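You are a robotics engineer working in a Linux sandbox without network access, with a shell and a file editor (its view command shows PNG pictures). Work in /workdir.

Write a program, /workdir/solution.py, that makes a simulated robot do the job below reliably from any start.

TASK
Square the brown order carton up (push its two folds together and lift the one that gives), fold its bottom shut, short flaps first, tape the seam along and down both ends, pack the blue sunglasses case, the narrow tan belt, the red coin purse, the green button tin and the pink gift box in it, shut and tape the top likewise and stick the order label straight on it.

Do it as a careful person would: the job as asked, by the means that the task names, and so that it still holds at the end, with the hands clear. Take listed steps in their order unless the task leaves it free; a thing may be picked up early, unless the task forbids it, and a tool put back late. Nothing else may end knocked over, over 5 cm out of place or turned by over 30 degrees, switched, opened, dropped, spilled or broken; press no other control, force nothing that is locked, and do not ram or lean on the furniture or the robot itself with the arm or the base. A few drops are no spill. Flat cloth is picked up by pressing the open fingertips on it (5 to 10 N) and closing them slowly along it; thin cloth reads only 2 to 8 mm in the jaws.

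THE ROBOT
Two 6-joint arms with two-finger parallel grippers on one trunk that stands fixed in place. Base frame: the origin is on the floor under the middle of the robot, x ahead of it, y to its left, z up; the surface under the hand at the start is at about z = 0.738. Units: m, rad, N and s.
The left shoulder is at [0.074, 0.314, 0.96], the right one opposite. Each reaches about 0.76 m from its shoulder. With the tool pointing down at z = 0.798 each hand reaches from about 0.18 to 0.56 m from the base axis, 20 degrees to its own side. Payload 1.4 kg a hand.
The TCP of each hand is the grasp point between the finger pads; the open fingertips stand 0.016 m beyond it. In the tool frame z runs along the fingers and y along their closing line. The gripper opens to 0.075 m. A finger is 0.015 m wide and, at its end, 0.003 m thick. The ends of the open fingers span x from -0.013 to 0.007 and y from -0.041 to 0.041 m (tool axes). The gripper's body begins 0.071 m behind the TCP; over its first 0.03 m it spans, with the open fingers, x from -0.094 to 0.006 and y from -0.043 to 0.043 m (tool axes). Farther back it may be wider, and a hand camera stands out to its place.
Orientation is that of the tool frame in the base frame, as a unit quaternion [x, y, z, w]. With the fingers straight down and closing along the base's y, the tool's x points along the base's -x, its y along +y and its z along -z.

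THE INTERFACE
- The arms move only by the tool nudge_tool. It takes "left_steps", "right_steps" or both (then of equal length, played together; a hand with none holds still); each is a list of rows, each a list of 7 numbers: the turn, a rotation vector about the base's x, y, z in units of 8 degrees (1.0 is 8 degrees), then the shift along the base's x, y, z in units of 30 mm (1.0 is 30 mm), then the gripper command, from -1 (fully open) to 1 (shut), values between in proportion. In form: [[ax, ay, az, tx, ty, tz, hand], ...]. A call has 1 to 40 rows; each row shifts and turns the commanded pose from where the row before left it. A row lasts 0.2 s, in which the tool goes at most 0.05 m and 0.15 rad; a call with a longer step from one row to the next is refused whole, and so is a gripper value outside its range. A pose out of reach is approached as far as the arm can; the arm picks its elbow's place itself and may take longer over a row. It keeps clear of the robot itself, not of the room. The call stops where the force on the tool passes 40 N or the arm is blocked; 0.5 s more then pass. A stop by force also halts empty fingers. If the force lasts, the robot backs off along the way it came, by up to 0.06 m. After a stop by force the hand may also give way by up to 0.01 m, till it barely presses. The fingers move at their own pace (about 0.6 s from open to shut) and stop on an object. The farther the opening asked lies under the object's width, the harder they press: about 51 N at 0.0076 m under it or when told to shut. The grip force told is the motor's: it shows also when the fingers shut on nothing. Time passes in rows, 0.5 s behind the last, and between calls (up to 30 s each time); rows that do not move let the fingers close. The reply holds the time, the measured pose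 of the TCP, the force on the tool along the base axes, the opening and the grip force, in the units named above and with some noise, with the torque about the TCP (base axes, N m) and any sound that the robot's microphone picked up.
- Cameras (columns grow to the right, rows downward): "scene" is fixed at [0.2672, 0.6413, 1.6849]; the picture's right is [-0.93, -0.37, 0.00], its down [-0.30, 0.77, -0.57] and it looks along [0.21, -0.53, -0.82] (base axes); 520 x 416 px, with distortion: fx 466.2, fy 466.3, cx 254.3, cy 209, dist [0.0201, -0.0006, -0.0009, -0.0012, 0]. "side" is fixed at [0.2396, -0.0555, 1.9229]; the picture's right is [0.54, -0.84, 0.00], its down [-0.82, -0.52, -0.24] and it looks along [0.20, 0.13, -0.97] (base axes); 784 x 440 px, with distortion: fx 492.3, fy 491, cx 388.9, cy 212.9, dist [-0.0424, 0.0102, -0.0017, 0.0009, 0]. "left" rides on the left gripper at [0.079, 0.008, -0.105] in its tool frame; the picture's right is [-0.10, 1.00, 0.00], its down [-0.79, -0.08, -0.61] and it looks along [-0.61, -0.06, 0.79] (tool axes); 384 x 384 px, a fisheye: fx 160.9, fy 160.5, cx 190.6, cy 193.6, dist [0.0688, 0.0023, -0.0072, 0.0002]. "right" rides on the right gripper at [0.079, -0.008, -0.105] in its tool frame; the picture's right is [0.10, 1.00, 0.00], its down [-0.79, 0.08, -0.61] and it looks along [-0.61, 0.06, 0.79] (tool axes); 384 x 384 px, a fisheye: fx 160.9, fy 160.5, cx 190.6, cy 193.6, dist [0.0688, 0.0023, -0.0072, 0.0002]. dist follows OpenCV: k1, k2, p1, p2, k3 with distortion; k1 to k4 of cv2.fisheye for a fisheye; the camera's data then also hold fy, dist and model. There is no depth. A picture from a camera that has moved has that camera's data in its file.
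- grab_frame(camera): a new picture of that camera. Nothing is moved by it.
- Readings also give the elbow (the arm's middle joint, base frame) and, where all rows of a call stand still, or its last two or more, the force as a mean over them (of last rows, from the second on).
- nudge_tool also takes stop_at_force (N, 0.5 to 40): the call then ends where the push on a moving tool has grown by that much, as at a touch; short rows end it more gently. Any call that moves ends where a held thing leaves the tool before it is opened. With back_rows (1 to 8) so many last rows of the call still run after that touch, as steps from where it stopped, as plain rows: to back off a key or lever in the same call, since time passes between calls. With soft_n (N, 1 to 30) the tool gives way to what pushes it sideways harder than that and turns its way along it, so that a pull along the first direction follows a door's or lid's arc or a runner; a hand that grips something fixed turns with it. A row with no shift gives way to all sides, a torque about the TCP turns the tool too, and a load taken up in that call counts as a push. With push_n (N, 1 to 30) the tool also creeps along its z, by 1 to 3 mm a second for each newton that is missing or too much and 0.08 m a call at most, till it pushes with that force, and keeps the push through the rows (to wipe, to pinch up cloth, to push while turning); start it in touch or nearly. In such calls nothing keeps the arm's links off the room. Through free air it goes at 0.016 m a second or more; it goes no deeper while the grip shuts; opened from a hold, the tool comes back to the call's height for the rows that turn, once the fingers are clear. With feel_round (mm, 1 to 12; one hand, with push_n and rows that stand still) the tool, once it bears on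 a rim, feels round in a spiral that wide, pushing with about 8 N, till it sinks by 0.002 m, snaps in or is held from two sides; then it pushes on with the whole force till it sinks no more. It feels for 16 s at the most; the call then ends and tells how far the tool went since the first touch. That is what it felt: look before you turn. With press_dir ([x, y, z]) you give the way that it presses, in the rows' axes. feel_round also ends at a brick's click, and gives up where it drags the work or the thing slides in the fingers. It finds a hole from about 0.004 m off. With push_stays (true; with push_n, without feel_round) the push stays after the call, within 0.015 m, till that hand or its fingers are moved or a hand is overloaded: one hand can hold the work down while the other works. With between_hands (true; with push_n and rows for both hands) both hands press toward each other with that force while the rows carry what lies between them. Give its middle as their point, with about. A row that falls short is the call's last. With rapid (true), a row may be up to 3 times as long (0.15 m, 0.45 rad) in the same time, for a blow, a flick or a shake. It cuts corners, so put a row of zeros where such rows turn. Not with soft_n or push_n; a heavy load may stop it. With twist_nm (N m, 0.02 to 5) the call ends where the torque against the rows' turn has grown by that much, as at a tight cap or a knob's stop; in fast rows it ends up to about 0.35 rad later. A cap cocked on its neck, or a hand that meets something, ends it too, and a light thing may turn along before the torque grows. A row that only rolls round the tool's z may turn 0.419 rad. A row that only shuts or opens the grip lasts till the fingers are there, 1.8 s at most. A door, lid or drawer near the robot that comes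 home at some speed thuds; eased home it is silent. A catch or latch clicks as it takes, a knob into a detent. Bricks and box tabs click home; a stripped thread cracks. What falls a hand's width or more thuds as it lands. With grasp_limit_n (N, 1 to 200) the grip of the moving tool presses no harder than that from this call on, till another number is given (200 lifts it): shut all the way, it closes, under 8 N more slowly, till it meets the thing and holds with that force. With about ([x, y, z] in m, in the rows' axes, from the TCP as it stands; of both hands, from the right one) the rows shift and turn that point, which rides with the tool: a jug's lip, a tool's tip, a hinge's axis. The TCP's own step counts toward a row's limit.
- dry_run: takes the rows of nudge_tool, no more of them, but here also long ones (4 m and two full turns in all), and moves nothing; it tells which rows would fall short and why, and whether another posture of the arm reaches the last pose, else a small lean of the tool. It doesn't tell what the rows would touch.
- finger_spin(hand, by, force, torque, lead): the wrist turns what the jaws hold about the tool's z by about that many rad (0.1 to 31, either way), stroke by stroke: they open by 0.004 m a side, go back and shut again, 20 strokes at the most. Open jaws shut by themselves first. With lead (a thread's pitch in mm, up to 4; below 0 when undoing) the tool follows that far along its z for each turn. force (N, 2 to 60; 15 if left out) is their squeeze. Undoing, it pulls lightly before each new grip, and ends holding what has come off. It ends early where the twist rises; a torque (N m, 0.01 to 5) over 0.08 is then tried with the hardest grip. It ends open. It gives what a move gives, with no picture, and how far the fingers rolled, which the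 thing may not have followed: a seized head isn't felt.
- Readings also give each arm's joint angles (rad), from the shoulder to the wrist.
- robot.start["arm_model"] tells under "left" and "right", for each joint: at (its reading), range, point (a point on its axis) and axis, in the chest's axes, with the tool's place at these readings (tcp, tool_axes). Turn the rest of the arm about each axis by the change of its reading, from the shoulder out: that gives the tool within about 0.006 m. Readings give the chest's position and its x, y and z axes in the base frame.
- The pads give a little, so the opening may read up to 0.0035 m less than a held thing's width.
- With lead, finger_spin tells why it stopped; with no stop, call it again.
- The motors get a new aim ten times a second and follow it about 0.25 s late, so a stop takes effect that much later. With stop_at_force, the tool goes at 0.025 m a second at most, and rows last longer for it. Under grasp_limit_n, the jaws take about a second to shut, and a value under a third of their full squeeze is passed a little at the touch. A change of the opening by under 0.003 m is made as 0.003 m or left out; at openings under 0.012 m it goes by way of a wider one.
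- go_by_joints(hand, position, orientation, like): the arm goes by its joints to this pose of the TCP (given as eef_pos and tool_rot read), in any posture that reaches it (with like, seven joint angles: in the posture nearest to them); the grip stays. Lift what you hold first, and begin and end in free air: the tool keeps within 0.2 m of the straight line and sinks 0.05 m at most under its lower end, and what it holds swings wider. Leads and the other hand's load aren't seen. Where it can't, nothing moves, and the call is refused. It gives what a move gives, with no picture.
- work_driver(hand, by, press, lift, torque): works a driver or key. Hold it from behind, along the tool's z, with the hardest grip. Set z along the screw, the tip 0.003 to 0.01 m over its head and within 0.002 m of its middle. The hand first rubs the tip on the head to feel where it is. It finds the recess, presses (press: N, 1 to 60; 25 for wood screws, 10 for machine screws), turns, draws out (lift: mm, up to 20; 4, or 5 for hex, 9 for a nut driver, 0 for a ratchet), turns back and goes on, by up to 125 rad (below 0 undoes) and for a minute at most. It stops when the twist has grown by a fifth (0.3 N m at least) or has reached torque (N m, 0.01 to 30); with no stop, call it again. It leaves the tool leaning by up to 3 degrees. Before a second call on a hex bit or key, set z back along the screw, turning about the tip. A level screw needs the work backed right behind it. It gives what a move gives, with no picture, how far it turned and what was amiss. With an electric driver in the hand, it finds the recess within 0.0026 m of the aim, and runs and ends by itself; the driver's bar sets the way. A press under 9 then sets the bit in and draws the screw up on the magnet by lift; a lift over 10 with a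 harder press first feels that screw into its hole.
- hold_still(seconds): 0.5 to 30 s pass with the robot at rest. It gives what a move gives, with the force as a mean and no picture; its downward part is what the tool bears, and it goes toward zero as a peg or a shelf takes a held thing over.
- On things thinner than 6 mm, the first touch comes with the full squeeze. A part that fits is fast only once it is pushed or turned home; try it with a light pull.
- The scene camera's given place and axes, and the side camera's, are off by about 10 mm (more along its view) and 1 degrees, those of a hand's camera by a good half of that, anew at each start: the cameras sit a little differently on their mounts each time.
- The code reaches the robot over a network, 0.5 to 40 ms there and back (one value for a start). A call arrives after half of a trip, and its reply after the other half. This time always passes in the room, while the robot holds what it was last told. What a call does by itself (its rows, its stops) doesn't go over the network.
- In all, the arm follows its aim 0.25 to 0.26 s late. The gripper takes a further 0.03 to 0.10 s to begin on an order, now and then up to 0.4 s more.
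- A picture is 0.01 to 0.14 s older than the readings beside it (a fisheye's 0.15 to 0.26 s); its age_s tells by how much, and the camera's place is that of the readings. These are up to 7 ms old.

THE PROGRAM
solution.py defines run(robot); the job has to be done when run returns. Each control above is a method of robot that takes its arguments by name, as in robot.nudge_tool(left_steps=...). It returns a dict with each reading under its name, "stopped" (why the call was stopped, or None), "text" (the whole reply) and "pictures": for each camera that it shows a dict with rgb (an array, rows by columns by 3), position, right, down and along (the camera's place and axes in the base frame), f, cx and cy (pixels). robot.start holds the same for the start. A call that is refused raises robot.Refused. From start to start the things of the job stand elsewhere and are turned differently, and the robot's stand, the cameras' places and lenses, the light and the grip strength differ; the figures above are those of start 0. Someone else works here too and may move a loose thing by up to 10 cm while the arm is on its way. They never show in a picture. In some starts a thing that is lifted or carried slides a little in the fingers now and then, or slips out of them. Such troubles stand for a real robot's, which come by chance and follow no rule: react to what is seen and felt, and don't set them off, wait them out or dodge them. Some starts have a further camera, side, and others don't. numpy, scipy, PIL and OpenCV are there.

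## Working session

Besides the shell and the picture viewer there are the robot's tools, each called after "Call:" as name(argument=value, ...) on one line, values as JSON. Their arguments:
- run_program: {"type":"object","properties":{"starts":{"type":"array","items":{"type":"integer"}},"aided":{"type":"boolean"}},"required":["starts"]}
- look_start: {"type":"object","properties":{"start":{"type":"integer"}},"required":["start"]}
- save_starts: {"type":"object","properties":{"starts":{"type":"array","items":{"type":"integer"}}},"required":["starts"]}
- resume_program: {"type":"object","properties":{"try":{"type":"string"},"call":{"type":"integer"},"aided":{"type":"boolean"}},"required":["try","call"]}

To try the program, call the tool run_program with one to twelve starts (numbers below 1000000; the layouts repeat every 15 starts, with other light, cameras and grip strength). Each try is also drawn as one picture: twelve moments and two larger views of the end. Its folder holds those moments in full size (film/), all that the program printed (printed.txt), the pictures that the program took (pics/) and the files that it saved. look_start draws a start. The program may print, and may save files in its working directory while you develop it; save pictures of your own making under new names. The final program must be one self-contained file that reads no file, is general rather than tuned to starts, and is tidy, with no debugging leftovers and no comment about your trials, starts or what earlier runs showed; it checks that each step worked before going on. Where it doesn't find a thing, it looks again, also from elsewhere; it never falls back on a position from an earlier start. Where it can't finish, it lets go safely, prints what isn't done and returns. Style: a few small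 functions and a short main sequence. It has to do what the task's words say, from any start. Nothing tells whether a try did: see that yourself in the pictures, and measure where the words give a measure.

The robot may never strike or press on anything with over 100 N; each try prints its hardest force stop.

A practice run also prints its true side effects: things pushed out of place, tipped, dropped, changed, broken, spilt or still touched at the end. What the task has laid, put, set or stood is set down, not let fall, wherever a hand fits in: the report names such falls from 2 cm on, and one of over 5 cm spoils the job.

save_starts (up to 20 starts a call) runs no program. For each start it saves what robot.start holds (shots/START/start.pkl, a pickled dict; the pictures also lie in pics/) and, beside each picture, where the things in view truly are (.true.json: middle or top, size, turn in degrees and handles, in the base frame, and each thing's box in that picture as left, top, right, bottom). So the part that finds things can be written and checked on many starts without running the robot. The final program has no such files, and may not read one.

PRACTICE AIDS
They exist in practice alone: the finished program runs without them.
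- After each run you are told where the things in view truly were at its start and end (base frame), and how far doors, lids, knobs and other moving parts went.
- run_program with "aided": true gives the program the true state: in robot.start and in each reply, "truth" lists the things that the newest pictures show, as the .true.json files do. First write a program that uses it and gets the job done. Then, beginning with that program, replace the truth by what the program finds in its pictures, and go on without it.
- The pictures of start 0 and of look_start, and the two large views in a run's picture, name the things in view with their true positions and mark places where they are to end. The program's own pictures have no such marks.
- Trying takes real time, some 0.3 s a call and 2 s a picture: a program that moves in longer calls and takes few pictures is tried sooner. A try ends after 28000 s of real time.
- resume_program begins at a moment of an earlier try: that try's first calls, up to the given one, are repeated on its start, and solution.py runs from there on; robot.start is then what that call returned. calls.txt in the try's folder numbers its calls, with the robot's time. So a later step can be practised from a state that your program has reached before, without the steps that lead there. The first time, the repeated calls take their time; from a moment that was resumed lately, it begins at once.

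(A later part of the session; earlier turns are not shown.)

View /workdir/tmp/a.png

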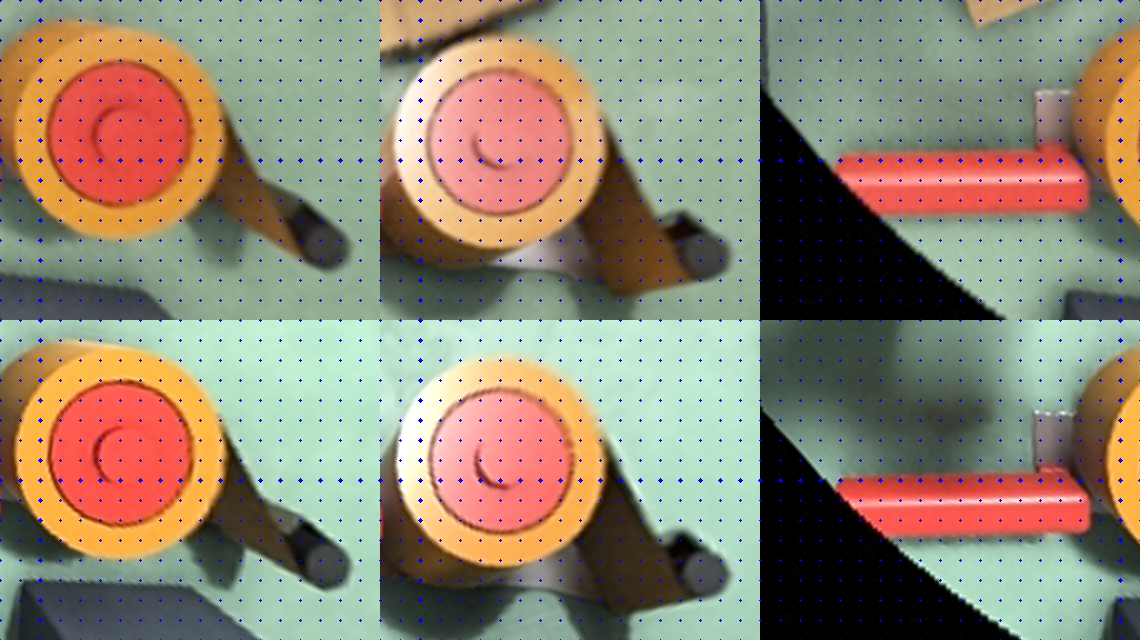

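```bash
cd /workdir && ls && wc -l src/* dev.py exp.py mock.py && cat src/10_geometry.py src/20_camera.py
```

```text
__pycache__
dev.py
exp.py
mock.py
mont.py
old
pics
py
runs
shots
solution.py
src
start0
tmp
  206 src/10_geometry.py
  147 src/20_camera.py
  204 src/25_things.py
  207 src/30_rig.py
   67 src/40_find.py
  108 dev.py
   62 exp.py
   30 mock.py
 1031 total
"""Sets up the order carton, packs it, tapes it and labels it, with two arms and their cameras.

Poses are 4 x 4 matrices in the base frame. Lengths are in metres; angles that are written out
are in degrees, joint angles in radians.
"""
import collections
import functools
import itertools

import cv2
import numpy as np
from scipy import ndimage, optimize, sparse
from scipy.spatial.transform import Rotation

LEFT, RIGHT = HANDS = ("left", "right")
SIDE, OTHER = {LEFT: 1.0, RIGHT: -1.0}, {LEFT: RIGHT, RIGHT: LEFT}
X, Y, Z = np.eye(3)
RANDOM = np.random.default_rng(0)


class Trouble(Exception):
    """A step has not worked."""


# ---------------------------------------------------------------- poses

def dot(a, b):
    return (a * b).sum(-1)


def norm(v):
    return np.linalg.norm(v, axis=-1)


def unit(v):
    v = np.asarray(v, float)
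    return v / (norm(v)[..., None] + 1e-12)


def frame(origin, axes=np.eye(3)):
    pose = np.zeros(np.broadcast_shapes(np.shape(origin)[:-1], np.shape(axes)[:-2]) + (4, 4))
    pose[..., :3, :3], pose[..., :3, 3], pose[..., 3, 3] = axes, origin, 1
    return pose


def shift(x=0.0, y=0.0, z=0.0):
    return frame(np.stack(np.broadcast_arrays(x, y, z), -1))


def twist(vector):
    """The pose that is shifted by the first three numbers and turned by the last three."""
    return frame(vector[..., :3], Rotation.from_rotvec(vector[..., 3:]).as_matrix())


def turn(axis, degrees):
    cross, angle = np.cross(np.eye(3), unit(axis)), np.radians(degrees)[..., None, None]
    return frame(0 * X, np.eye(3) + np.sin(angle) * cross + (1 - np.cos(angle)) * (cross @ cross))


def pointing(origin, along, across):
    """The pose whose z runs along `along` and whose y lies nearest to `across`."""
    z = unit(along)
    x = unit(np.cross(across, z))
    return frame(origin, np.stack([x, np.cross(z, x), z], -1))


def inverse(pose):
    return np.linalg.inv(pose)


def place(pose):
    return pose[..., :3, 3]


def heading(pose):
    return np.degrees(np.arctan2(pose[1, 0], pose[0, 0]))


def apply(pose, points):
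    origin = place(pose) if pose.ndim == 2 else place(pose)[..., None, :]
    return np.asarray(points, float) @ pose[..., :3, :3].swapaxes(-1, -2) + origin


def difference(start, end):
    """The shift and the rotation vector, in base axes, that lead from one pose to another."""
    spin = Rotation.from_matrix(end[..., :3, :3] @ start[..., :3, :3].swapaxes(-1, -2))
    return np.concatenate([place(end) - place(start), spin.as_rotvec()], -1)


def effort(start, end):
    """How far apart poses are, a radian counting as 0.15 m."""
    step = difference(start, end)
    return norm(step[..., :3]) + 0.15 * norm(step[..., 3:])


def blend(start, end, count):
    """So many even steps from one pose to another."""
    steps = twist(difference(start, end) * np.arange(1, count + 1)[:, None] / count)
    return frame(place(start) + place(steps), steps[:, :3, :3] @ start[:3, :3])


# ---------------------------------------------------------------- the arm

LOW = np.array([-2.583, -1.536, 0.035, -1.536, 0.035, -2.059])
HIGH = np.array([3.019, 2.059, 3.054, 1.536, 3.107, 2.059])
UPPER_ARM, FOREARM, ELBOW_KINK, WRIST, HAND, CRANK = 0.264, 0.2522, 0.2402, 0.0739, 0.1663, 0.044
STIFFNESS = np.array([295.0, 270.0, 270.0, 15.5, 13.0, 10.5])
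WIDE = 0.075
FINGERTIP = shift(-0.003, 0, 0.016)


def arm_base(hand):
    return np.array([0.06, 0.3 * SIDE[hand], 0.96])


def arm_plane(bearing):
    outward = np.stack([np.cos(bearing), np.sin(bearing), 0 * bearing], -1)
    return outward, np.cross(Z, outward)


def mix(angle, first, second):
    return np.cos(angle)[..., None] * first + np.sin(angle)[..., None] * second


def arm_links(hand, joints):
    """The places of shoulder, elbow, both wrist joints and the wrist motor; the tool's pose."""
    q, side = np.moveaxis(np.asarray(joints, float), -1, 0), SIDE[hand]
    outward, normal = arm_plane(-side * q[0])
    pitch = q[1] + q[2] + q[3]
    shoulder = arm_base(hand) + 0.02 * outward
    elbow = shoulder + UPPER_ARM * mix(q[1], Z, outward)
    bend = elbow + FOREARM * mix(q[1] + q[2] - ELBOW_KINK, Z, outward)
    wrist = bend + WRIST * mix(pitch, Z, outward)
    z = mix(side * (q[4] - np.pi / 2), mix(pitch, Z, outward), normal)
    unrolled = mix(pitch, outward, -Z)
    x = mix(-side * q[5], unrolled, np.cross(z, unrolled))
    tool = frame(wrist + HAND * z + CRANK * x, np.stack([x, np.cross(z, x), z], -1))
    return shoulder, elbow, bend, wrist, wrist - 0.05 * unrolled, tool


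def tool_pose(hand, joints):
    return arm_links(hand, joints)[-1]


def solve_arm(hand, pose):
    """The joint angles for tool poses, and the room to the nearest limit (below 0: too far)."""
    side, x, z = SIDE[hand], pose[..., :3, 0], pose[..., :3, 2]
    wrist = place(pose) - HAND * z - CRANK * x - arm_base(hand)
    bearing = np.arctan2(wrist[..., 1], wrist[..., 0])
    outward, normal = arm_plane(bearing)
    pitch = (np.arctan2(dot(z, outward), z[..., 2]) + 0.5) % (2 * np.pi) - 0.5
    far = dot(wrist, outward) - 0.02 - WRIST * np.sin(pitch)
    high = wrist[..., 2] - WRIST * np.cos(pitch)
    stretch = (far ** 2 + high ** 2 - UPPER_ARM ** 2 - FOREARM ** 2) / (2 * UPPER_ARM * FOREARM)
    bend = np.arccos(np.clip(stretch, -1, 1))
    lean = np.arctan2(far, high) - np.arctan2(FOREARM * np.sin(bend),
                                              UPPER_ARM + FOREARM * np.cos(bend))
    unrolled = mix(pitch, outward, -Z)
    roll = np.arctan2(dot(x, np.cross(z, unrolled)), dot(x, unrolled))
    swing = np.arcsin(np.clip(dot(z, normal), -1, 1))
    joints = np.stack([-side * bearing, lean, bend + ELBOW_KINK, pitch - lean - bend - ELBOW_KINK,
                       np.pi / 2 + side * swing, -side * roll], -1)
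    room = np.minimum(joints - LOW, HIGH - joints).min(-1)
    return joints, np.minimum(room, 2 * (0.98 - stretch))


def joint_rates(hand, joints, point=FINGERTIP):
    """How a frame that rides on the tool shifts and turns with each joint."""
    return difference(tool_pose(hand, joints) @ point,
                      tool_pose(hand, joints + 1e-5 * np.eye(6)) @ point) / 1e-5


def bearing_on(hand, pose, force, point=FINGERTIP):
    """The pose to ask for, so that the soft arm stands at `pose` and pushes with `force`."""
    joints = solve_arm(hand, pose)[0]
    give = joint_rates(hand, joints, point)[:, :3] @ force / STIFFNESS
    return tool_pose(hand, joints + give) @ inverse(tool_pose(hand, joints)) @ pose


def beads(start, end, count):
    """Balls (x, y, z, radius) in a line."""
    return np.linspace(start, end, count)


def hand_balls(gap):
    """Balls that fill a hand, in its tool frame."""
    finger = np.vstack([beads((0.004, 0.002, 0.013, 0.003), (-0.006, 0.012, -0.05, 0.013), 6),
                        beads((-0.01, 0.002, 0.013, 0.003), (-0.06, 0.012, -0.05, 0.013), 6)])
    finger[:, 1] += gap / 2
    rails = [beads((x, -0.032, -0.083, 0.013), (x, 0.032, -0.083, 0.013), 4)
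             for x in (-0.082, -0.006)]
    return np.vstack([finger, finger * [1, -1, 1, 1], *rails,
                      beads((-CRANK, 0, -0.1, 0.033), (-CRANK, 0, -0.16, 0.033), 3),
                      beads((0, 0, -0.14, 0.012), (0.06, 0, -0.13, 0.012), 4),
                      [(0.086, 0, -0.118, 0.026)]])


def arm_balls(hand, joints, in_hand):
    """The middles and radii of balls that fill an arm; `in_hand` are those on its tool."""
    *links, tool = arm_links(hand, joints)
    stations = np.r_[np.linspace(0.25, 2, 10), 3, 4]
    weights = np.array([np.interp(stations, range(5), row) for row in np.eye(5)]).T
    middles = np.concatenate([weights @ np.stack(links, -2), apply(tool, in_hand[:, :3])], -2)
    return middles, np.r_[weights @ [0.045, 0.065, 0.043, 0.036, 0.04], in_hand[:, 3]]


# ---------------------------------------------------------------- the hand cameras

TIP_CORNERS = np.array([[0.007, -0.0387, 0.014], [0.007, 0.0387, 0.014]])
JOINT_PLAY = np.radians([0.3, 0.3, 0.3, 0.35, 0.4, 0.5])


class View:
    """A picture of a hand's fisheye camera, with the best known pose of that camera."""

    def __init__(self, hand, picture, joints):
        self.hand, self.joints, self.rgb = hand, joints, picture["rgb"]
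        self.focal = np.array([picture["f"], picture["fy"]])
        self.centre = np.array([picture["cx"], picture["cy"]])
        self.angles = np.linspace(0, 1.6, 400)
        self.radii = self.angles * np.polyval([*picture["dist"][::-1], 1], self.angles ** 2)
        self.pose = pointing(picture["position"], picture["along"], picture["down"])
        self.mount = inverse(tool_pose(hand, joints)) @ self.pose
        half = len(self.rgb) // 2
        self.clear = cv2.circle(np.zeros(self.rgb.shape[:2], np.uint8), (half, half), half - 7, 1, -1)

    @property
    def tool(self):
        return self.pose @ inverse(self.mount)

    def pixels(self, points):
        local = apply(inverse(self.pose), points)
        angle = np.arctan2(norm(local[..., :2]), local[..., 2])
        radius = np.interp(angle, self.angles, self.radii)
        return unit(local[..., :2]) * radius[..., None] * self.focal + self.centre

    def bearings(self, pixels):
        """The unit rays through pixels, in the camera's axes."""
        flat = (pixels - self.centre) / self.focal
        angle = np.interp(norm(flat), self.radii, self.angles)[..., None]
        return np.concatenate([unit(flat) * np.sin(angle), np.cos(angle)], -1)

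    def cover(self, middles, radii):
        """Leaves out the pixels that balls may hide."""
        offsets = middles - place(self.pose)
        sizes = self.focal[0] * np.arcsin(np.minimum(1, (radii + 0.004) / norm(offsets)))
        ahead = offsets @ self.pose[:3, 2] > 0.02
        for spot, size in zip(self.pixels(middles[ahead]), sizes[ahead]):
            cv2.circle(self.clear, spot.round().astype(int).tolist(), int(1.2 * size), 0, -1)

    def find_features(self):
        grey = cv2.cvtColor(self.rgb, cv2.COLOR_RGB2GRAY)
        finder = cv2.SIFT_create(1200, contrastThreshold=0.015)
        spots, looks = finder.detectAndCompute(grey, self.clear)
        if len(spots) < 2:
            self.rays, self.looks = np.tile(Z, (2, 1)), np.zeros((2, 128), np.float32)
            return
        self.rays = self.bearings(np.array([spot.pt for spot in spots]) - 0.25)
        self.looks = np.sqrt(looks / looks.sum(1, keepdims=True))


def match_features(views):
    """For every feature that a pair of views shares: both view numbers and both rays."""
    found = []
    for view in views:
        view.find_features()
    for i, j in itertools.combinations(range(len(views)), 2):
        if norm(place(views[i].pose) - place(views[j].pose)) < 0.04:
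            continue
        alike = views[i].looks @ views[j].looks.T
        best = alike.argmax(1)
        second, first = np.partition(alike, -2, axis=1)[:, -2:].T
        good = (1 - first < 0.6 * (1 - second)) & (alike.argmax(0)[best] == np.arange(len(best)))
        found.append((np.full(good.sum(), i), np.full(good.sum(), j),
                      views[i].rays[good], views[j].rays[best[good]]))
    return [np.concatenate(column) for column in zip(*found)]


def ray_misses(poses, matches):
    """By what angle each matched pair of rays fails to meet, and its slopes over both poses."""
    i, j, ray_i, ray_j = matches
    a, b = dot(poses[i, :3, :3], ray_i[:, None]), dot(poses[j, :3, :3], ray_j[:, None])
    base = place(poses)[j] - place(poses)[i]
    off_a, off_b = (base - ray * dot(ray, base)[:, None] for ray in (a, b))
    scale = np.hypot(norm(off_a), norm(off_b))[:, None]
    miss = dot(base, np.cross(a, b) / scale)
    moved = np.cross(a, b) - miss[:, None] * (off_a + off_b) / scale
    slopes = np.hstack([-moved, np.cross(a, np.cross(b, base)),
                        moved, np.cross(b, np.cross(base, a))]) / scale
    columns = np.hstack([6 * k[:, None] + np.arange(6) for k in (i, j)])
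    return miss, sparse.csr_matrix((slopes.ravel(), columns.ravel(), 12 * np.arange(len(i) + 1)),
                                   shape=(len(i), 6 * len(poses)))


def adjust(poses_of, spread, matches, coarsest):
    """The likeliest values (of the given spread) whose camera poses make matched rays meet."""
    values, nudges = np.zeros(len(spread)), 1e-5 * np.eye(len(spread))
    for tolerance in [*np.geomspace(coarsest, 0.002, 10), *[0.002] * 6]:
        poses = poses_of(values)
        miss, slopes = ray_misses(poses, matches)
        weight = 1 / (1 + (miss / tolerance) ** 2) / (2 * tolerance)
        slopes = sparse.diags(weight) @ slopes
        chain = np.array([difference(poses, poses_of(values + d)).ravel() for d in nudges]) / 1e-5
        values -= np.linalg.solve(chain @ (slopes.T @ slopes) @ chain.T + np.diag(spread ** -2),
                                  chain @ (slopes.T @ (miss * weight)) + values / spread ** 2)
    return values, int((abs(miss) < 0.004).sum())


def find_mount(views):
    """Where the camera sits on the hand, from the open fingertips that all its pictures share."""
    view, zoom = views[0], 4
    grey = np.percentile([cv2.cvtColor(v.rgb, cv2.COLOR_RGB2GRAY) for v in views], 60, axis=0)
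    grey = cv2.resize(grey, None, fx=zoom, fy=zoom, interpolation=cv2.INTER_CUBIC)
    tips = []
    for u, v in (view.pixels(apply(view.tool, TIP_CORNERS)) * zoom).astype(int) - 110:
        patch = grey[v:v + 260, u:u + 220]
        dark = patch < (np.percentile(patch, 2) + np.percentile(patch, 60)) / 2
        blobs, _ = ndimage.label(dark)
        rows, columns = np.nonzero(blobs == np.bincount(blobs[dark]).argmax())
        tips.append([u + columns[rows < rows.min() + 6].mean(), v + rows.min() - 0.5])
    rays = view.bearings((np.array(tips) + 0.5) / zoom - 0.5) @ view.mount[:3, :3].T
    rays /= np.hypot(rays[:, 0], rays[:, 2])[:, None]
    seen = rays * np.ptp(TIP_CORNERS[:, 1]) / np.ptp(rays[:, 1])
    return frame((TIP_CORNERS - seen).mean(0), view.mount[:3, :3])


def calibrate(views):
    """Puts the views in their true poses; returns each arm's joint offsets and camera mount."""
    own = {hand: [v for v in views if v.hand == hand] for hand in HANDS}
    views = own[LEFT] + own[RIGHT]
    seat = {hand: find_mount(own[hand]) for hand in HANDS}
    pivot = frame(TIP_CORNERS.mean(0))

    def unpack(values):
        for hand, rows in zip(HANDS, values.reshape(2, -1, 6)):
            mount = pivot @ twist(rows[1]) @ inverse(pivot) @ seat[hand]
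            joints = np.array([v.joints for v in own[hand]]) + rows[0] + rows[2:]
            yield rows[0], mount, tool_pose(hand, joints) @ mount

    spread = np.tile(np.r_[[0.03] * 6, [0.0005] * 3, [0.008] * 3,
                           np.tile(JOINT_PLAY, len(own[LEFT]))], 2)
    matches = match_features(views)
    values, support = adjust(lambda v: np.vstack([poses for _, _, poses in unpack(v)]),
                             spread, matches, 0.06)
    if support < 500:
        raise Trouble("the cameras see too little to find their true places")
    offsets, mounts = {}, {}
    for hand, (offsets[hand], mounts[hand], poses) in zip(HANDS, unpack(values)):
        for view, view.pose in zip(own[hand], poses):
            view.mount = mounts[hand]
    return offsets, mounts
```

```bash
cd /workdir && cat src/25_things.py
```

```text
# ---------------------------------------------------------------- what things look like

# Hue (degrees), saturation and brightness, each from and to, once the table has its usual green.
COLOURS = {"table": (85, 175, 0.09, 0.35, 0.15, 1), "card": (15, 72, 0.2, 1, 0.1, 1),
           "white": (0, 360, 0, 0.12, 0.52, 1), "dark": (0, 360, 0, 0.5, 0, 0.48),
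           "red": (340, 378, 0.3, 1, 0.12, 1), "amber": (18, 62, 0.45, 1, 0.15, 1),
           "tan": (10, 45, 0.33, 1, 0.15, 1), "green": (95, 160, 0.25, 1, 0.12, 1),
           "blue": (195, 255, 0.22, 1, 0.08, 1), "pink": (290, 368, 0.07, 0.55, 0.2, 1)}
TABLE_GREEN = (0.59, 0.71, 0.61)

LENGTH, WIDTH, WALL, FLAP, CARD = 0.24, 0.17, 0.102, 0.085, 0.004
OPEN, SHUT = (0, 0), (90, 90)
TRAY_FLOOR, FEEDER_HEIGHT, LABEL = 0.004, 0.075, np.array([0.114, 0.076])
GUN_HEIGHT, HANDLE_Y = 0.029, -0.017
ROLL, ROLLER, ROLLER_RADIUS = shift(0.04, 0.011), shift(0.1415, -0.05), 0.012
# Colour, plan (two sides or a diameter) and height, in the order of packing.
GOODS = {"sunglasses case": ("blue", (0.135, 0.048), 0.034), "belt": ("tan", (0.056,), 0.028),
         "coin purse": ("red", (0.072, 0.046), 0.024), "button tin": ("green", (0.051,), 0.023),
         "gift box": ("pink", (0.048, 0.048), 0.03)}

# Blocks are (pose, size); marks are (colour, weight, points), a weight below 0 for "not this".
Shape = collections.namedtuple("Shape", "blocks marks")


class Thing:
    """Something on the table, where it was last seen or put."""

    def __init__(self, shape, pose):
        self.shape, self.pose, self.skew = shape, pose, 0.0

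    def blocks(self):
        return [(self.pose @ pose, size) for pose, size in self.shape.blocks]

    def edges(self):
        """Points along its edges, in its own frame."""
        return np.vstack([apply(pose, outline(size[:2], -size[2] / 2, size[2] / 2, count=4))
                          for pose, size in self.shape.blocks])


def distances(points, blocks):
    """How far each point lies outside the nearest of the blocks."""
    nearest = np.ones(points.shape[:-1])
    for pose, size in blocks:
        beyond = abs((points - place(pose)) @ pose[:3, :3]) - np.array(size) / 2
        nearest = np.minimum(nearest, norm(np.maximum(beyond, 0)) + np.minimum(beyond.max(-1), 0))
    return nearest


def outline(plan, *heights, grown=0.0, count=6):
    """Points round a rectangle or a circle at each of the heights."""
    side = np.column_stack([np.linspace(-1, 1, count, endpoint=False), -np.ones(count)])
    ring = np.vstack([side, -side, side[:, ::-1] * [-1, 1], side[:, ::-1] * [1, -1]])
    ring = (unit(ring) if len(plan) == 1 else ring) * (np.array(plan) / 2 + grown)
    return np.vstack([np.insert(ring, 2, z, axis=1) for z in heights])


def flat_shape():
    plan = (WALL + 2 * FLAP, LENGTH + WIDTH)
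    return Shape([(shift(z=CARD), (*plan, 2 * CARD))],
                 [("card", 1, outline(plan, CARD, grown=-0.003, count=10)),
                  ("card", -1, outline(plan, CARD, grown=0.012))])


def carton_shape(lower=OPEN, upper=OPEN):
    """Walls and flaps about the middle, x along the seam; each end's short and long flap angle."""
    plates = []
    for quarter in range(4):
        long = quarter % 2
        across, along = (WIDTH, LENGTH) if long else (LENGTH, WIDTH)
        wall = turn(Z, 90 * quarter) @ shift((across + CARD) / 2) @ turn(Y, -90)
        plates.append((wall, (WALL, along, CARD)))
        for end, angles in ((1, upper), (-1, lower)):
            hinge = shift(end * (WALL / 2 - 0.005 * (not long))) @ turn(Y, -end * angles[long])
            plates.append((wall @ hinge @ shift(end * FLAP / 2), (FLAP, along, CARD)))
    edges = [apply(pose, outline(size[:2], 0, grown=-0.002, count=3)) for pose, size in plates]
    return Shape(plates, [("card", 1, np.vstack(edges))])


def good_shape(colour, plan, height):
    sides = np.delete(outline(plan, 0.25 * height, 0.8 * height, grown=-0.0025), np.s_[::6], 0)
    return Shape([(shift(z=height / 2), (plan[0], plan[-1], height))],
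                 [(colour, 2, sides),
                  (colour, -1, outline(plan, height / 2, grown=0.02))])


def gun_shape():
    """The tape gun on its side, x from the handle to the head."""
    handle = shift(-0.0875, HANDLE_Y)
    return Shape([(handle, (0.131, 0.022, 0.03)), (ROLL, (0.1, 0.1, 0.056)),
                  (shift(0.122, -0.025), (0.064, 0.075, 0.056))],
                 [("red", 1, apply(handle, outline((0.131, 0.022), -0.01, 0.01, grown=-0.002))),
                  ("red", 1, apply(ROLL, outline((0.068,), 0.026))),
                  ("amber", 1, apply(ROLL, outline((0.098,), 0.024)))])


def feeder_shape():
    """The feeder about its label's middle, x from the label's free end inward."""
    body, plan = shift(0.026), (0.118, 0.12)
    margin = outline(LABEL, 0, grown=0.003, count=10)
    return Shape([(body @ shift(z=-FEEDER_HEIGHT / 2), (*plan, FEEDER_HEIGHT))],
                 [("white", 2, outline(LABEL, 0, grown=-0.003, count=10)),
                  ("white", -1, margin[margin[:, 0] > -0.025]),
                  ("table", -1, apply(body, outline(plan, 0, -0.07, grown=-0.004))),
                  ("dark", 1, apply(body, outline(plan, -0.01, -0.06, grown=-0.006)))])


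def tray_shape():
    plan = (0.21, 0.28)
    return Shape([(shift(z=0.006), (*plan, 0.012))],
                 [("table", -1, outline(plan, 0.008, grown=-0.008)),
                  ("card", -1, outline(plan, 0.008, grown=-0.015)),
                  ("table", 1, outline(plan, 0, grown=0.02))])


def board_shape():
    """The instruction board about the middle of its foot; it leans back along x."""
    face, plan = turn(Y, -70) @ shift(0.21), (0.42, 0.42)
    foot = np.linspace((0, -0.2, 0), (0, 0.2, 0), 15)
    beside = outline(plan, 0, grown=0.012, count=14)
    return Shape([(face @ shift(z=-0.04), (0.44, 0.44, 0.08))],
                 [("white", 1, foot + [0.003, 0, 0.008]), ("table", 1, foot - 0.008 * X),
                  ("white", 1, apply(face, outline(plan, 0, grown=-0.006))),
                  ("table", -3, apply(face, outline(plan, 0, grown=-0.03))),
                  ("table", 1, apply(face, beside[abs(beside[:, 0] + 0.14) < 0.06]))])


def table_shape():
    """The table top about the middle of its near edge."""
    edge = np.linspace((0, -0.45, 0), (0, 0.45, 0), 30)
    return Shape([(shift(0.5, 0, -0.2), (1.0, 2.0, 0.4))],
                 [("table", 1, edge + 0.008 * X), ("table", -1, edge - 0.012 * X)])


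# ---------------------------------------------------------------- finding things in pictures

def table_colour(views):
    pixels = np.vstack([view.rgb[view.clear > 0][::7] for view in views]).astype(float)
    green = (pixels[:, 1] > 1.05 * pixels[:, [0, 2]].max(1)) & (pixels[:, 1] > 80)
    if green.sum() < 200:
        raise Trouble(f"the {views[0].hand} camera does not show the table")
    return np.median(pixels[green], 0)


def colour_mask(view, colour):
    balanced = [np.interp(view.rgb[..., c], [0, view.green[c], 255], [0, TABLE_GREEN[c], 1])
                for c in range(3)]
    hsv = cv2.cvtColor(np.dstack(balanced).astype(np.float32), cv2.COLOR_RGB2HSV)
    low, high = COLOURS[colour][::2], COLOURS[colour][1::2]
    hsv[..., 0] = (hsv[..., 0] - low[0]) % 360 + low[0]
    mask = ((hsv >= low) & (hsv <= high)).all(-1).astype(np.float32)
    return cv2.morphologyEx(mask, cv2.MORPH_CLOSE, np.ones((3, 3)))


@functools.lru_cache(120)
def evidence(view, colour, wanted, blur):
    """For each pixel, how much it speaks for (up to 1) or against (down to -1) a mark on it."""
    if blur > 1:
        return cv2.GaussianBlur(evidence(view, colour, wanted, 1), None, blur)
    mask = colour_mask(view, colour)
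    wrong = cv2.GaussianBlur(1 - mask if wanted else mask, None, 0.9)
    return (wanted - wrong ** 2) * view.clear


def agreement(views, shape, poses, blur=1):
    """How well the pictures bear out each of the poses: 1 at best."""
    total = seen = 0
    for colour, weight, points in shape.marks:
        points = apply(poses, points)
        for view in views:
            pixels = view.pixels(points).astype(np.float32)
            found = cv2.remap(evidence(view, colour, weight > 0, blur), pixels, None,
                              cv2.INTER_LINEAR)
            total += abs(weight) * found.mean(-1)
            in_view = cv2.remap(view.clear, pixels, None, cv2.INTER_NEAREST).mean(-1)
            seen += max(weight, 0) * (0.85 * in_view + 0.15)
    return total / seen


def vary(poses, spread, count):
    """Poses near the given ones; the spread is that of shift, turn and shear."""
    changes = RANDOM.uniform(-1, 1, (count, 7)) * spread
    poses, steps = poses[np.arange(count) % len(poses)], twist(changes[:, :6])
    shear = np.eye(3) + changes[:, 6, None, None] * np.outer(X, Y)
    return frame(place(poses) + place(steps), steps[:, :3, :3] @ poses[:, :3, :3] @ shear)


def on_table(reach, degrees, height=0.0, shear=0.0):
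    """The spread of a thing that stands on a level surface."""
    return np.array([reach, reach, height, 0, 0, np.radians(degrees), shear])


def fit(views, shape, guess, spread, count=1500):
    """The pose within the spread of a guess that suits the pictures best, and how well."""
    poses = np.vstack([[guess], vary(np.array([guess]), spread, count)])
    step = np.minimum(spread, [0.04, 0.04, 0.02, 0.3, 0.3, 0.4, 0.3])
    for scale in np.geomspace(1, 0.015, 22):
        blur = 6 if scale > 0.6 else 3 if scale > 0.2 else 1
        keep = int(3 + 25 * scale)
        best = poses[np.argsort(-agreement(views, shape, poses, blur))[:keep]]
        poses = np.vstack([best, vary(best, scale * step, 40 + 5 * keep)])
        poses = poses[(abs(place(poses) - place(guess)) <= spread[:3] + 1e-6).all(1)]
    return best[0], agreement(views, shape, best[:1])[0]
```

```bash
cd /workdir && cat src/30_rig.py src/40_find.py
```

```text
# ---------------------------------------------------------------- moving the robot

BODY = [(shift(0, 0, 0.86), (0.29, 0.86, 0.09)), (shift(-0.02, 0, 1.3), (0.1, 0.1, 1.0)),
        *[(shift(0.06, y, 0.95), (0.1, 0.1, 0.1)) for y in (-0.3, 0.3)]]
ROOMY = 0.03
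WANDER = np.array([0.6, 0.6, 0.6, 1, 1, 1])


class Arms:
    """Both arms, moved by true tool poses rather than by what the motors read."""

    def __init__(self, robot):
        self.robot, self.reading = robot, robot.start
        self.sent = {hand: self.motor_pose(hand) for hand in HANDS}
        self.pose = dict(self.sent)
        self.opening = dict.fromkeys(HANDS, WIDE)
        self.offsets = dict.fromkeys(HANDS, np.zeros(6))

    def joints(self, hand):
        return np.delete(self.reading[hand + "_joint angles"], 2)

    def motor_pose(self, hand):
        return frame(self.reading[hand + "_eef_pos"], tool_pose(hand, self.joints(hand))[:3, :3])

    def felt_pose(self, hand):
        return tool_pose(hand, solve_arm(hand, self.motor_pose(hand))[0] + self.offsets[hand])

    def force(self, hand):
        return np.array(self.reading[hand + "_wrist_force"])

    def gap(self, hand):
        return self.reading[hand + "_finger_gap"]

    def rows(self, hand, poses):
        joints = solve_arm(hand, poses)[0] - self.offsets[hand]
        sent = tool_pose(hand, np.clip(joints, LOW + 0.01, HIGH - 0.01))
        steps = difference(np.vstack([[self.sent[hand]], sent[:-1]]), sent)
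        grip = np.full(len(sent), 1 - 2 * self.opening[hand] / WIDE)
        rows = np.column_stack([np.degrees(steps[:, 3:]) / 8, steps[:, :3] / 0.03, grip])
        return rows.tolist(), sent[-1]

    def play(self, paths, **options):
        """Goes through one pose a row. Returns why the robot stopped early, if it did."""
        for first in range(0, max(map(len, paths.values())), 40):
            part = {hand: np.array(path[first:first + 40]) for hand, path in paths.items()}
            rows = {hand: self.rows(hand, part[hand]) for hand in part}
            steps = {hand + "_steps": rows[hand][0] for hand in part}
            self.reading = self.robot.nudge_tool(**steps, **options)
            for hand in part:
                self.sent[hand], self.pose[hand] = rows[hand][1], part[hand][-1]
                if "now the measured" in self.reading["text"]:
                    self.sent[hand], self.pose[hand] = self.motor_pose(hand), self.felt_pose(hand)
            if self.reading["stopped"]:
                return self.reading["stopped"]
        return None

    def move(self, ways, speed=0.15, spin=0.6, **options):
        """Moves the hands in step and in straight lines, each through its pose or poses."""
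        ways = {hand: np.vstack([[self.pose[hand]], np.reshape(way, (-1, 4, 4))])
                for hand, way in ways.items()}
        legs = np.array([difference(way[:-1], way[1:]) for way in ways.values()])
        seconds = np.maximum(norm(legs[..., :3]) / speed, norm(legs[..., 3:]) / spin).max(0)
        counts = np.maximum(1, np.ceil(seconds / 0.2 - 0.05)).astype(int)
        return self.play({hand: np.vstack([blend(*leg) for leg in zip(way, way[1:], counts)])
                          for hand, way in ways.items()}, **options)

    def arcs(self, starts, goals):
        """The rows that lead from poses to others with all joints turning evenly."""
        ends = {hand: solve_arm(hand, np.array([starts[hand], goals[hand]]))[0] for hand in goals}
        for count in itertools.count(3):
            paths = {hand: tool_pose(hand, np.linspace(*ends[hand], count)) for hand in ends}
            steps = np.array([difference(path[:-1], path[1:]) for path in paths.values()])
            if norm(steps[..., :3]).max() < 0.04 and norm(steps[..., 3:]).max() < 0.13:
                return {hand: path[1:] for hand, path in paths.items()}

    def wait(self, seconds):
        self.reading = self.robot.hold_still(seconds=seconds)

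    def grip(self, hand, opening, **options):
        self.opening[hand] = opening
        self.play({hand: [self.pose[hand]] * 2}, **options)


class Rig(Arms):
    """The arms with their cameras, and their ways round the things that these have shown."""

    def __init__(self, robot):
        super().__init__(robot)
        self.things, self.mounts, self.greens = {}, {}, {}
        self.load = dict.fromkeys(HANDS, np.zeros((0, 4)))

    def balls(self, hand, poses):
        in_hand = np.vstack([hand_balls(self.opening[hand]), self.load[hand]])
        return arm_balls(hand, solve_arm(hand, np.asarray(poses))[0], in_hand)

    def look(self, *hands):
        """Pictures from arms that have come to rest, without the parts that show the robot."""
        self.wait(0.5)
        views = []
        for hand in hands:
            picture = self.robot.grab_frame(camera=hand)["pictures"][hand]
            view = View(hand, picture, self.joints(hand))
            if self.mounts:
                view.mount, view.green = self.mounts[hand], self.greens[hand]
                view.pose = self.felt_pose(hand) @ view.mount
            for arm in HANDS:
                view.cover(*self.balls(arm, self.felt_pose(arm)))
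            views.append(view)
        return views

    def blocks(self, names):
        return [block for name in names for block in self.things[name].blocks()]

    def clearance(self, hand, poses, touching=(), other=None):
        """The room round an arm at each pose; its fingers and load may be at `touching` things."""
        middles, radii = self.balls(hand, poses)
        finger = np.maximum(0, 0.03 + 0.3 * hand_balls(0)[:, 2])
        leeway = np.r_[finger, np.ones(len(self.load[hand]))]
        leeway = np.pad(leeway, (len(radii) - len(leeway), 0))
        room = np.minimum(distances(middles, self.blocks(set(self.things) - set(touching))),
                          distances(middles, self.blocks(touching)) + leeway)
        room[..., 7:] = np.minimum(room[..., 7:], distances(middles[..., 7:, :], BODY))
        if other is not None:
            others, sizes = self.balls(OTHER[hand], other)
            squares = (dot(middles, middles)[..., None] + dot(others, others)[..., None, :]
                       - 2 * middles @ others.swapaxes(-1, -2))
            room = np.minimum(room, (np.sqrt(abs(squares)) - sizes).min(-1) - 0.015)
        return (room - radii).min(-1)

    def ease(self, hand, poses, touching=(), other=None):
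        """The clearance, or the room in the joints where that is less."""
        return np.minimum(self.clearance(hand, poses, touching, other),
                          0.2 * solve_arm(hand, np.asarray(poses))[1])

    def spare(self, name, poses):
        """The room that a thing would have at each pose, to the others and the table's edge."""
        points = apply(poses, self.things[name].edges())
        return np.minimum(distances(points, self.blocks(set(self.things) - {name, "table"})),
                          apply(inverse(self.things["table"].pose), points)[..., 0] + 0.01).min(-1)

    def route(self, hand, goal):
        """Poses that lead through free air to the goal, or None."""
        def room(joints):
            return self.clearance(hand, tool_pose(hand, joints), other=self.pose[OTHER[hand]])

        def free(first, last):
            path = np.linspace(first, last, 24)
            allowed = room(ends) - 0.003 + 0.04 * norm(path[..., None, :] - ends)
            return (room(path) > np.minimum(0.025, allowed.min(-1))).all(0)

        if self.ease(hand, goal, other=self.pose[OTHER[hand]]) < 0:
            return None
        start, end = ends = solve_arm(hand, np.array([self.pose[hand], goal]))[0]
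        if free(start, end):
            return [goal]
        for spread in (0.25, 0.5, 0.8, 1.2):
            stops = np.linspace(start, end, 80) + spread * RANDOM.normal(size=(80, 6)) * WANDER
            stops = np.clip(stops, LOW + 0.15, HIGH - 0.15)
            stops = stops[(abs(solve_arm(hand, tool_pose(hand, stops))[0] - stops) < 1e-3).all(1)
                          & (solve_arm(hand, tool_pose(hand, stops))[1] > 0.1)]
            ways = itertools.product([start], stops[free(start, stops)], stops[free(stops, end)], [end])
            for way in sorted(ways, key=lambda way: norm(np.diff(way, axis=0) / WANDER).sum())[:60]:
                if free(way[1], way[2]):
                    return tool_pose(hand, way[1:])
        return None

    def go(self, hand, goals):
        """Brings a hand through free air to the first of the poses that it finds a way to."""
        for goal in np.reshape(goals, (-1, 4, 4))[:4]:
            stops = self.route(hand, goal)
            if stops is not None:
                legs = [self.arcs({hand: a}, {hand: b})[hand]
                        for a, b in zip([self.pose[hand], *stops], stops)]
                stopped = self.play({hand: np.vstack(legs)})
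                if stopped:
                    raise Trouble(f"the {hand} hand was stopped on its way: {stopped}")
                return
        raise Trouble(f"the {hand} hand finds no free way")

    def go_near(self, hand, poses, costs):
        """Brings a hand to the cheapest of the poses that has room round it."""
        lack = np.maximum(0, ROOMY - self.ease(hand, poses, other=self.pose[OTHER[hand]]))
        turned = norm(solve_arm(hand, poses)[0] - solve_arm(hand, self.pose[hand])[0])
        self.go(hand, poses[np.argsort(costs + 0.02 * turned + 30 * lack)])

    def park(self, hand):
        rest = pointing((0.3, 0.45 * SIDE[hand], 1.08), (0.7, 0, -1), Y)
        poses = vary(rest[None], np.array([0.1, 0.1, 0.1, 0.5, 0.5, 0.5, 0]), 300)
        self.go_near(hand, poses, effort(rest, poses))

    def reach(self, goals):
        """Brings hands to poses in free air, one after the other, each making way if need be."""
        for hand, goal in goals.items():
            other = OTHER[hand]
            wanted = min(ROOMY, self.clearance(hand, goal, other=goals.get(other)) - 0.002)
            if self.clearance(hand, goal, other=self.pose[other]) < wanted:
                self.park(other)
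            self.go(hand, goal)

    def aim(self, hand, target, offset):
        """Brings a hand's camera to about that offset from a point, looking at it."""
        spots = target + offset + RANDOM.normal(size=(1500, 3)) * np.linspace(0, 0.15, 1500)[:, None]
        along = unit(target - spots) + RANDOM.uniform(-0.12, 0.12, spots.shape)
        poses = pointing(spots, along, RANDOM.normal(size=spots.shape)) @ turn(Y, 12)
        self.go_near(hand, poses @ frame(-place(self.mounts[hand])), norm(spots - target - offset))


# ---------------------------------------------------------------- looking over the table

# The left hand's place, direction and roll; the right hand mirrors it.
SURVEY = [((0.28, 0.52, 0.98), (0.7, 0.1, -1), 0), ((0.43, 0.50, 0.93), (0.9, 0.3, -1), 70),
          ((0.42, 0.38, 0.91), (0.5, -1.0, -1), 20), ((0.30, 0.30, 1.05), (1.0, -1.2, -0.8), -70),
          ((0.44, 0.28, 0.92), (1.0, 0.0, -1), -80), ((0.40, 0.17, 0.90), (0.4, -0.5, -1), -20),
          ((0.42, 0.15, 1.02), (1.0, -0.5, -0.6), 40), ((0.36, 0.25, 0.98), (0.9, 0.5, -1), 20)]


def survey(rig):
    """Looks over the table from many postures and calibrates arms and cameras on the pictures."""
    views = []
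    for spot, along, roll in SURVEY:
        mirror = {hand: np.array([1, SIDE[hand], 1]) for hand in HANDS}
        rig.play(rig.arcs(rig.pose, {hand: pointing(spot * mirror[hand], along * mirror[hand], Y)
                                     @ turn(Z, roll * SIDE[hand]) for hand in HANDS}))
        views += rig.look(*HANDS)
    rig.offsets, rig.mounts = calibrate(views)
    rig.pose = {hand: rig.felt_pose(hand) for hand in HANDS}
    rig.greens = {hand: table_colour([v for v in views if v.hand == hand]) for hand in HANDS}
    for view in views:
        view.green = rig.greens[view.hand]
    return views


def spot(rig, name, views, spread, least, count=1500):
    """Notes where the pictures show a thing. Tells whether they do."""
    thing = rig.things[name]
    pose, score = fit(views, thing.shape, thing.pose, spread, count)
    if score > least:
        thing.pose = pointing(place(pose), pose[:3, 2], np.cross(pose[:3, 2], pose[:3, 0]))
        thing.skew = np.degrees(np.arctan(pose[:3, 0] @ pose[:3, 1]))
    return score > least


def find(rig, name, outlooks, spread, least, views=()):
    """Looks for a thing from each (hand, camera offset), and from elsewhere until it shows."""
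    for swing, farther in ((0, 1), (30, 1.15), (-30, 1.3)):
        pictures = list(views)
        for hand, offset in outlooks:
            rig.aim(hand, place(rig.things[name].pose), apply(turn(Z, swing), offset) * farther)
            pictures += rig.look(hand)
        if spot(rig, name, pictures, spread * farther, least):
            return rig.things[name].pose
    raise Trouble(f"the {name} is not to be seen")


def map_table(rig):
    """Finds the flat carton, which gives the table's height, and then all that stands round it."""
    views = survey(rig)

    def add(name, shape, guess, spread):
        rig.things[name] = Thing(shape, guess)
        if not spot(rig, name, views, spread, 0.3, 4000):
            hand = LEFT if place(guess)[1] > 0 else RIGHT
            find(rig, name, [(hand, (-0.2, y, 0.4)) for y in (-0.1, 0.1)], spread, 0.4)

    add("carton", flat_shape(), shift(0.45, 0.05, 0.74), on_table(0.25, 60, 0.03))
    top = place(rig.things["carton"].pose)[2]
    add("table", table_shape(), shift(0.25, 0, top), on_table(0.2, 20) * [1, 0, 1, 1, 1, 1, 1])
    add("board", board_shape(), shift(0.75, 0, top), on_table(0.25, 45))
    add("tape gun", gun_shape(), shift(0.5, -0.35, top + GUN_HEIGHT), on_table(0.25, 60))
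    add("label", feeder_shape(), shift(0.5, -0.45, top + FEEDER_HEIGHT), on_table(0.25, 60))
    add("tray", tray_shape(), shift(0.5, 0.5, top), on_table(0.25, 90))
    return views
```

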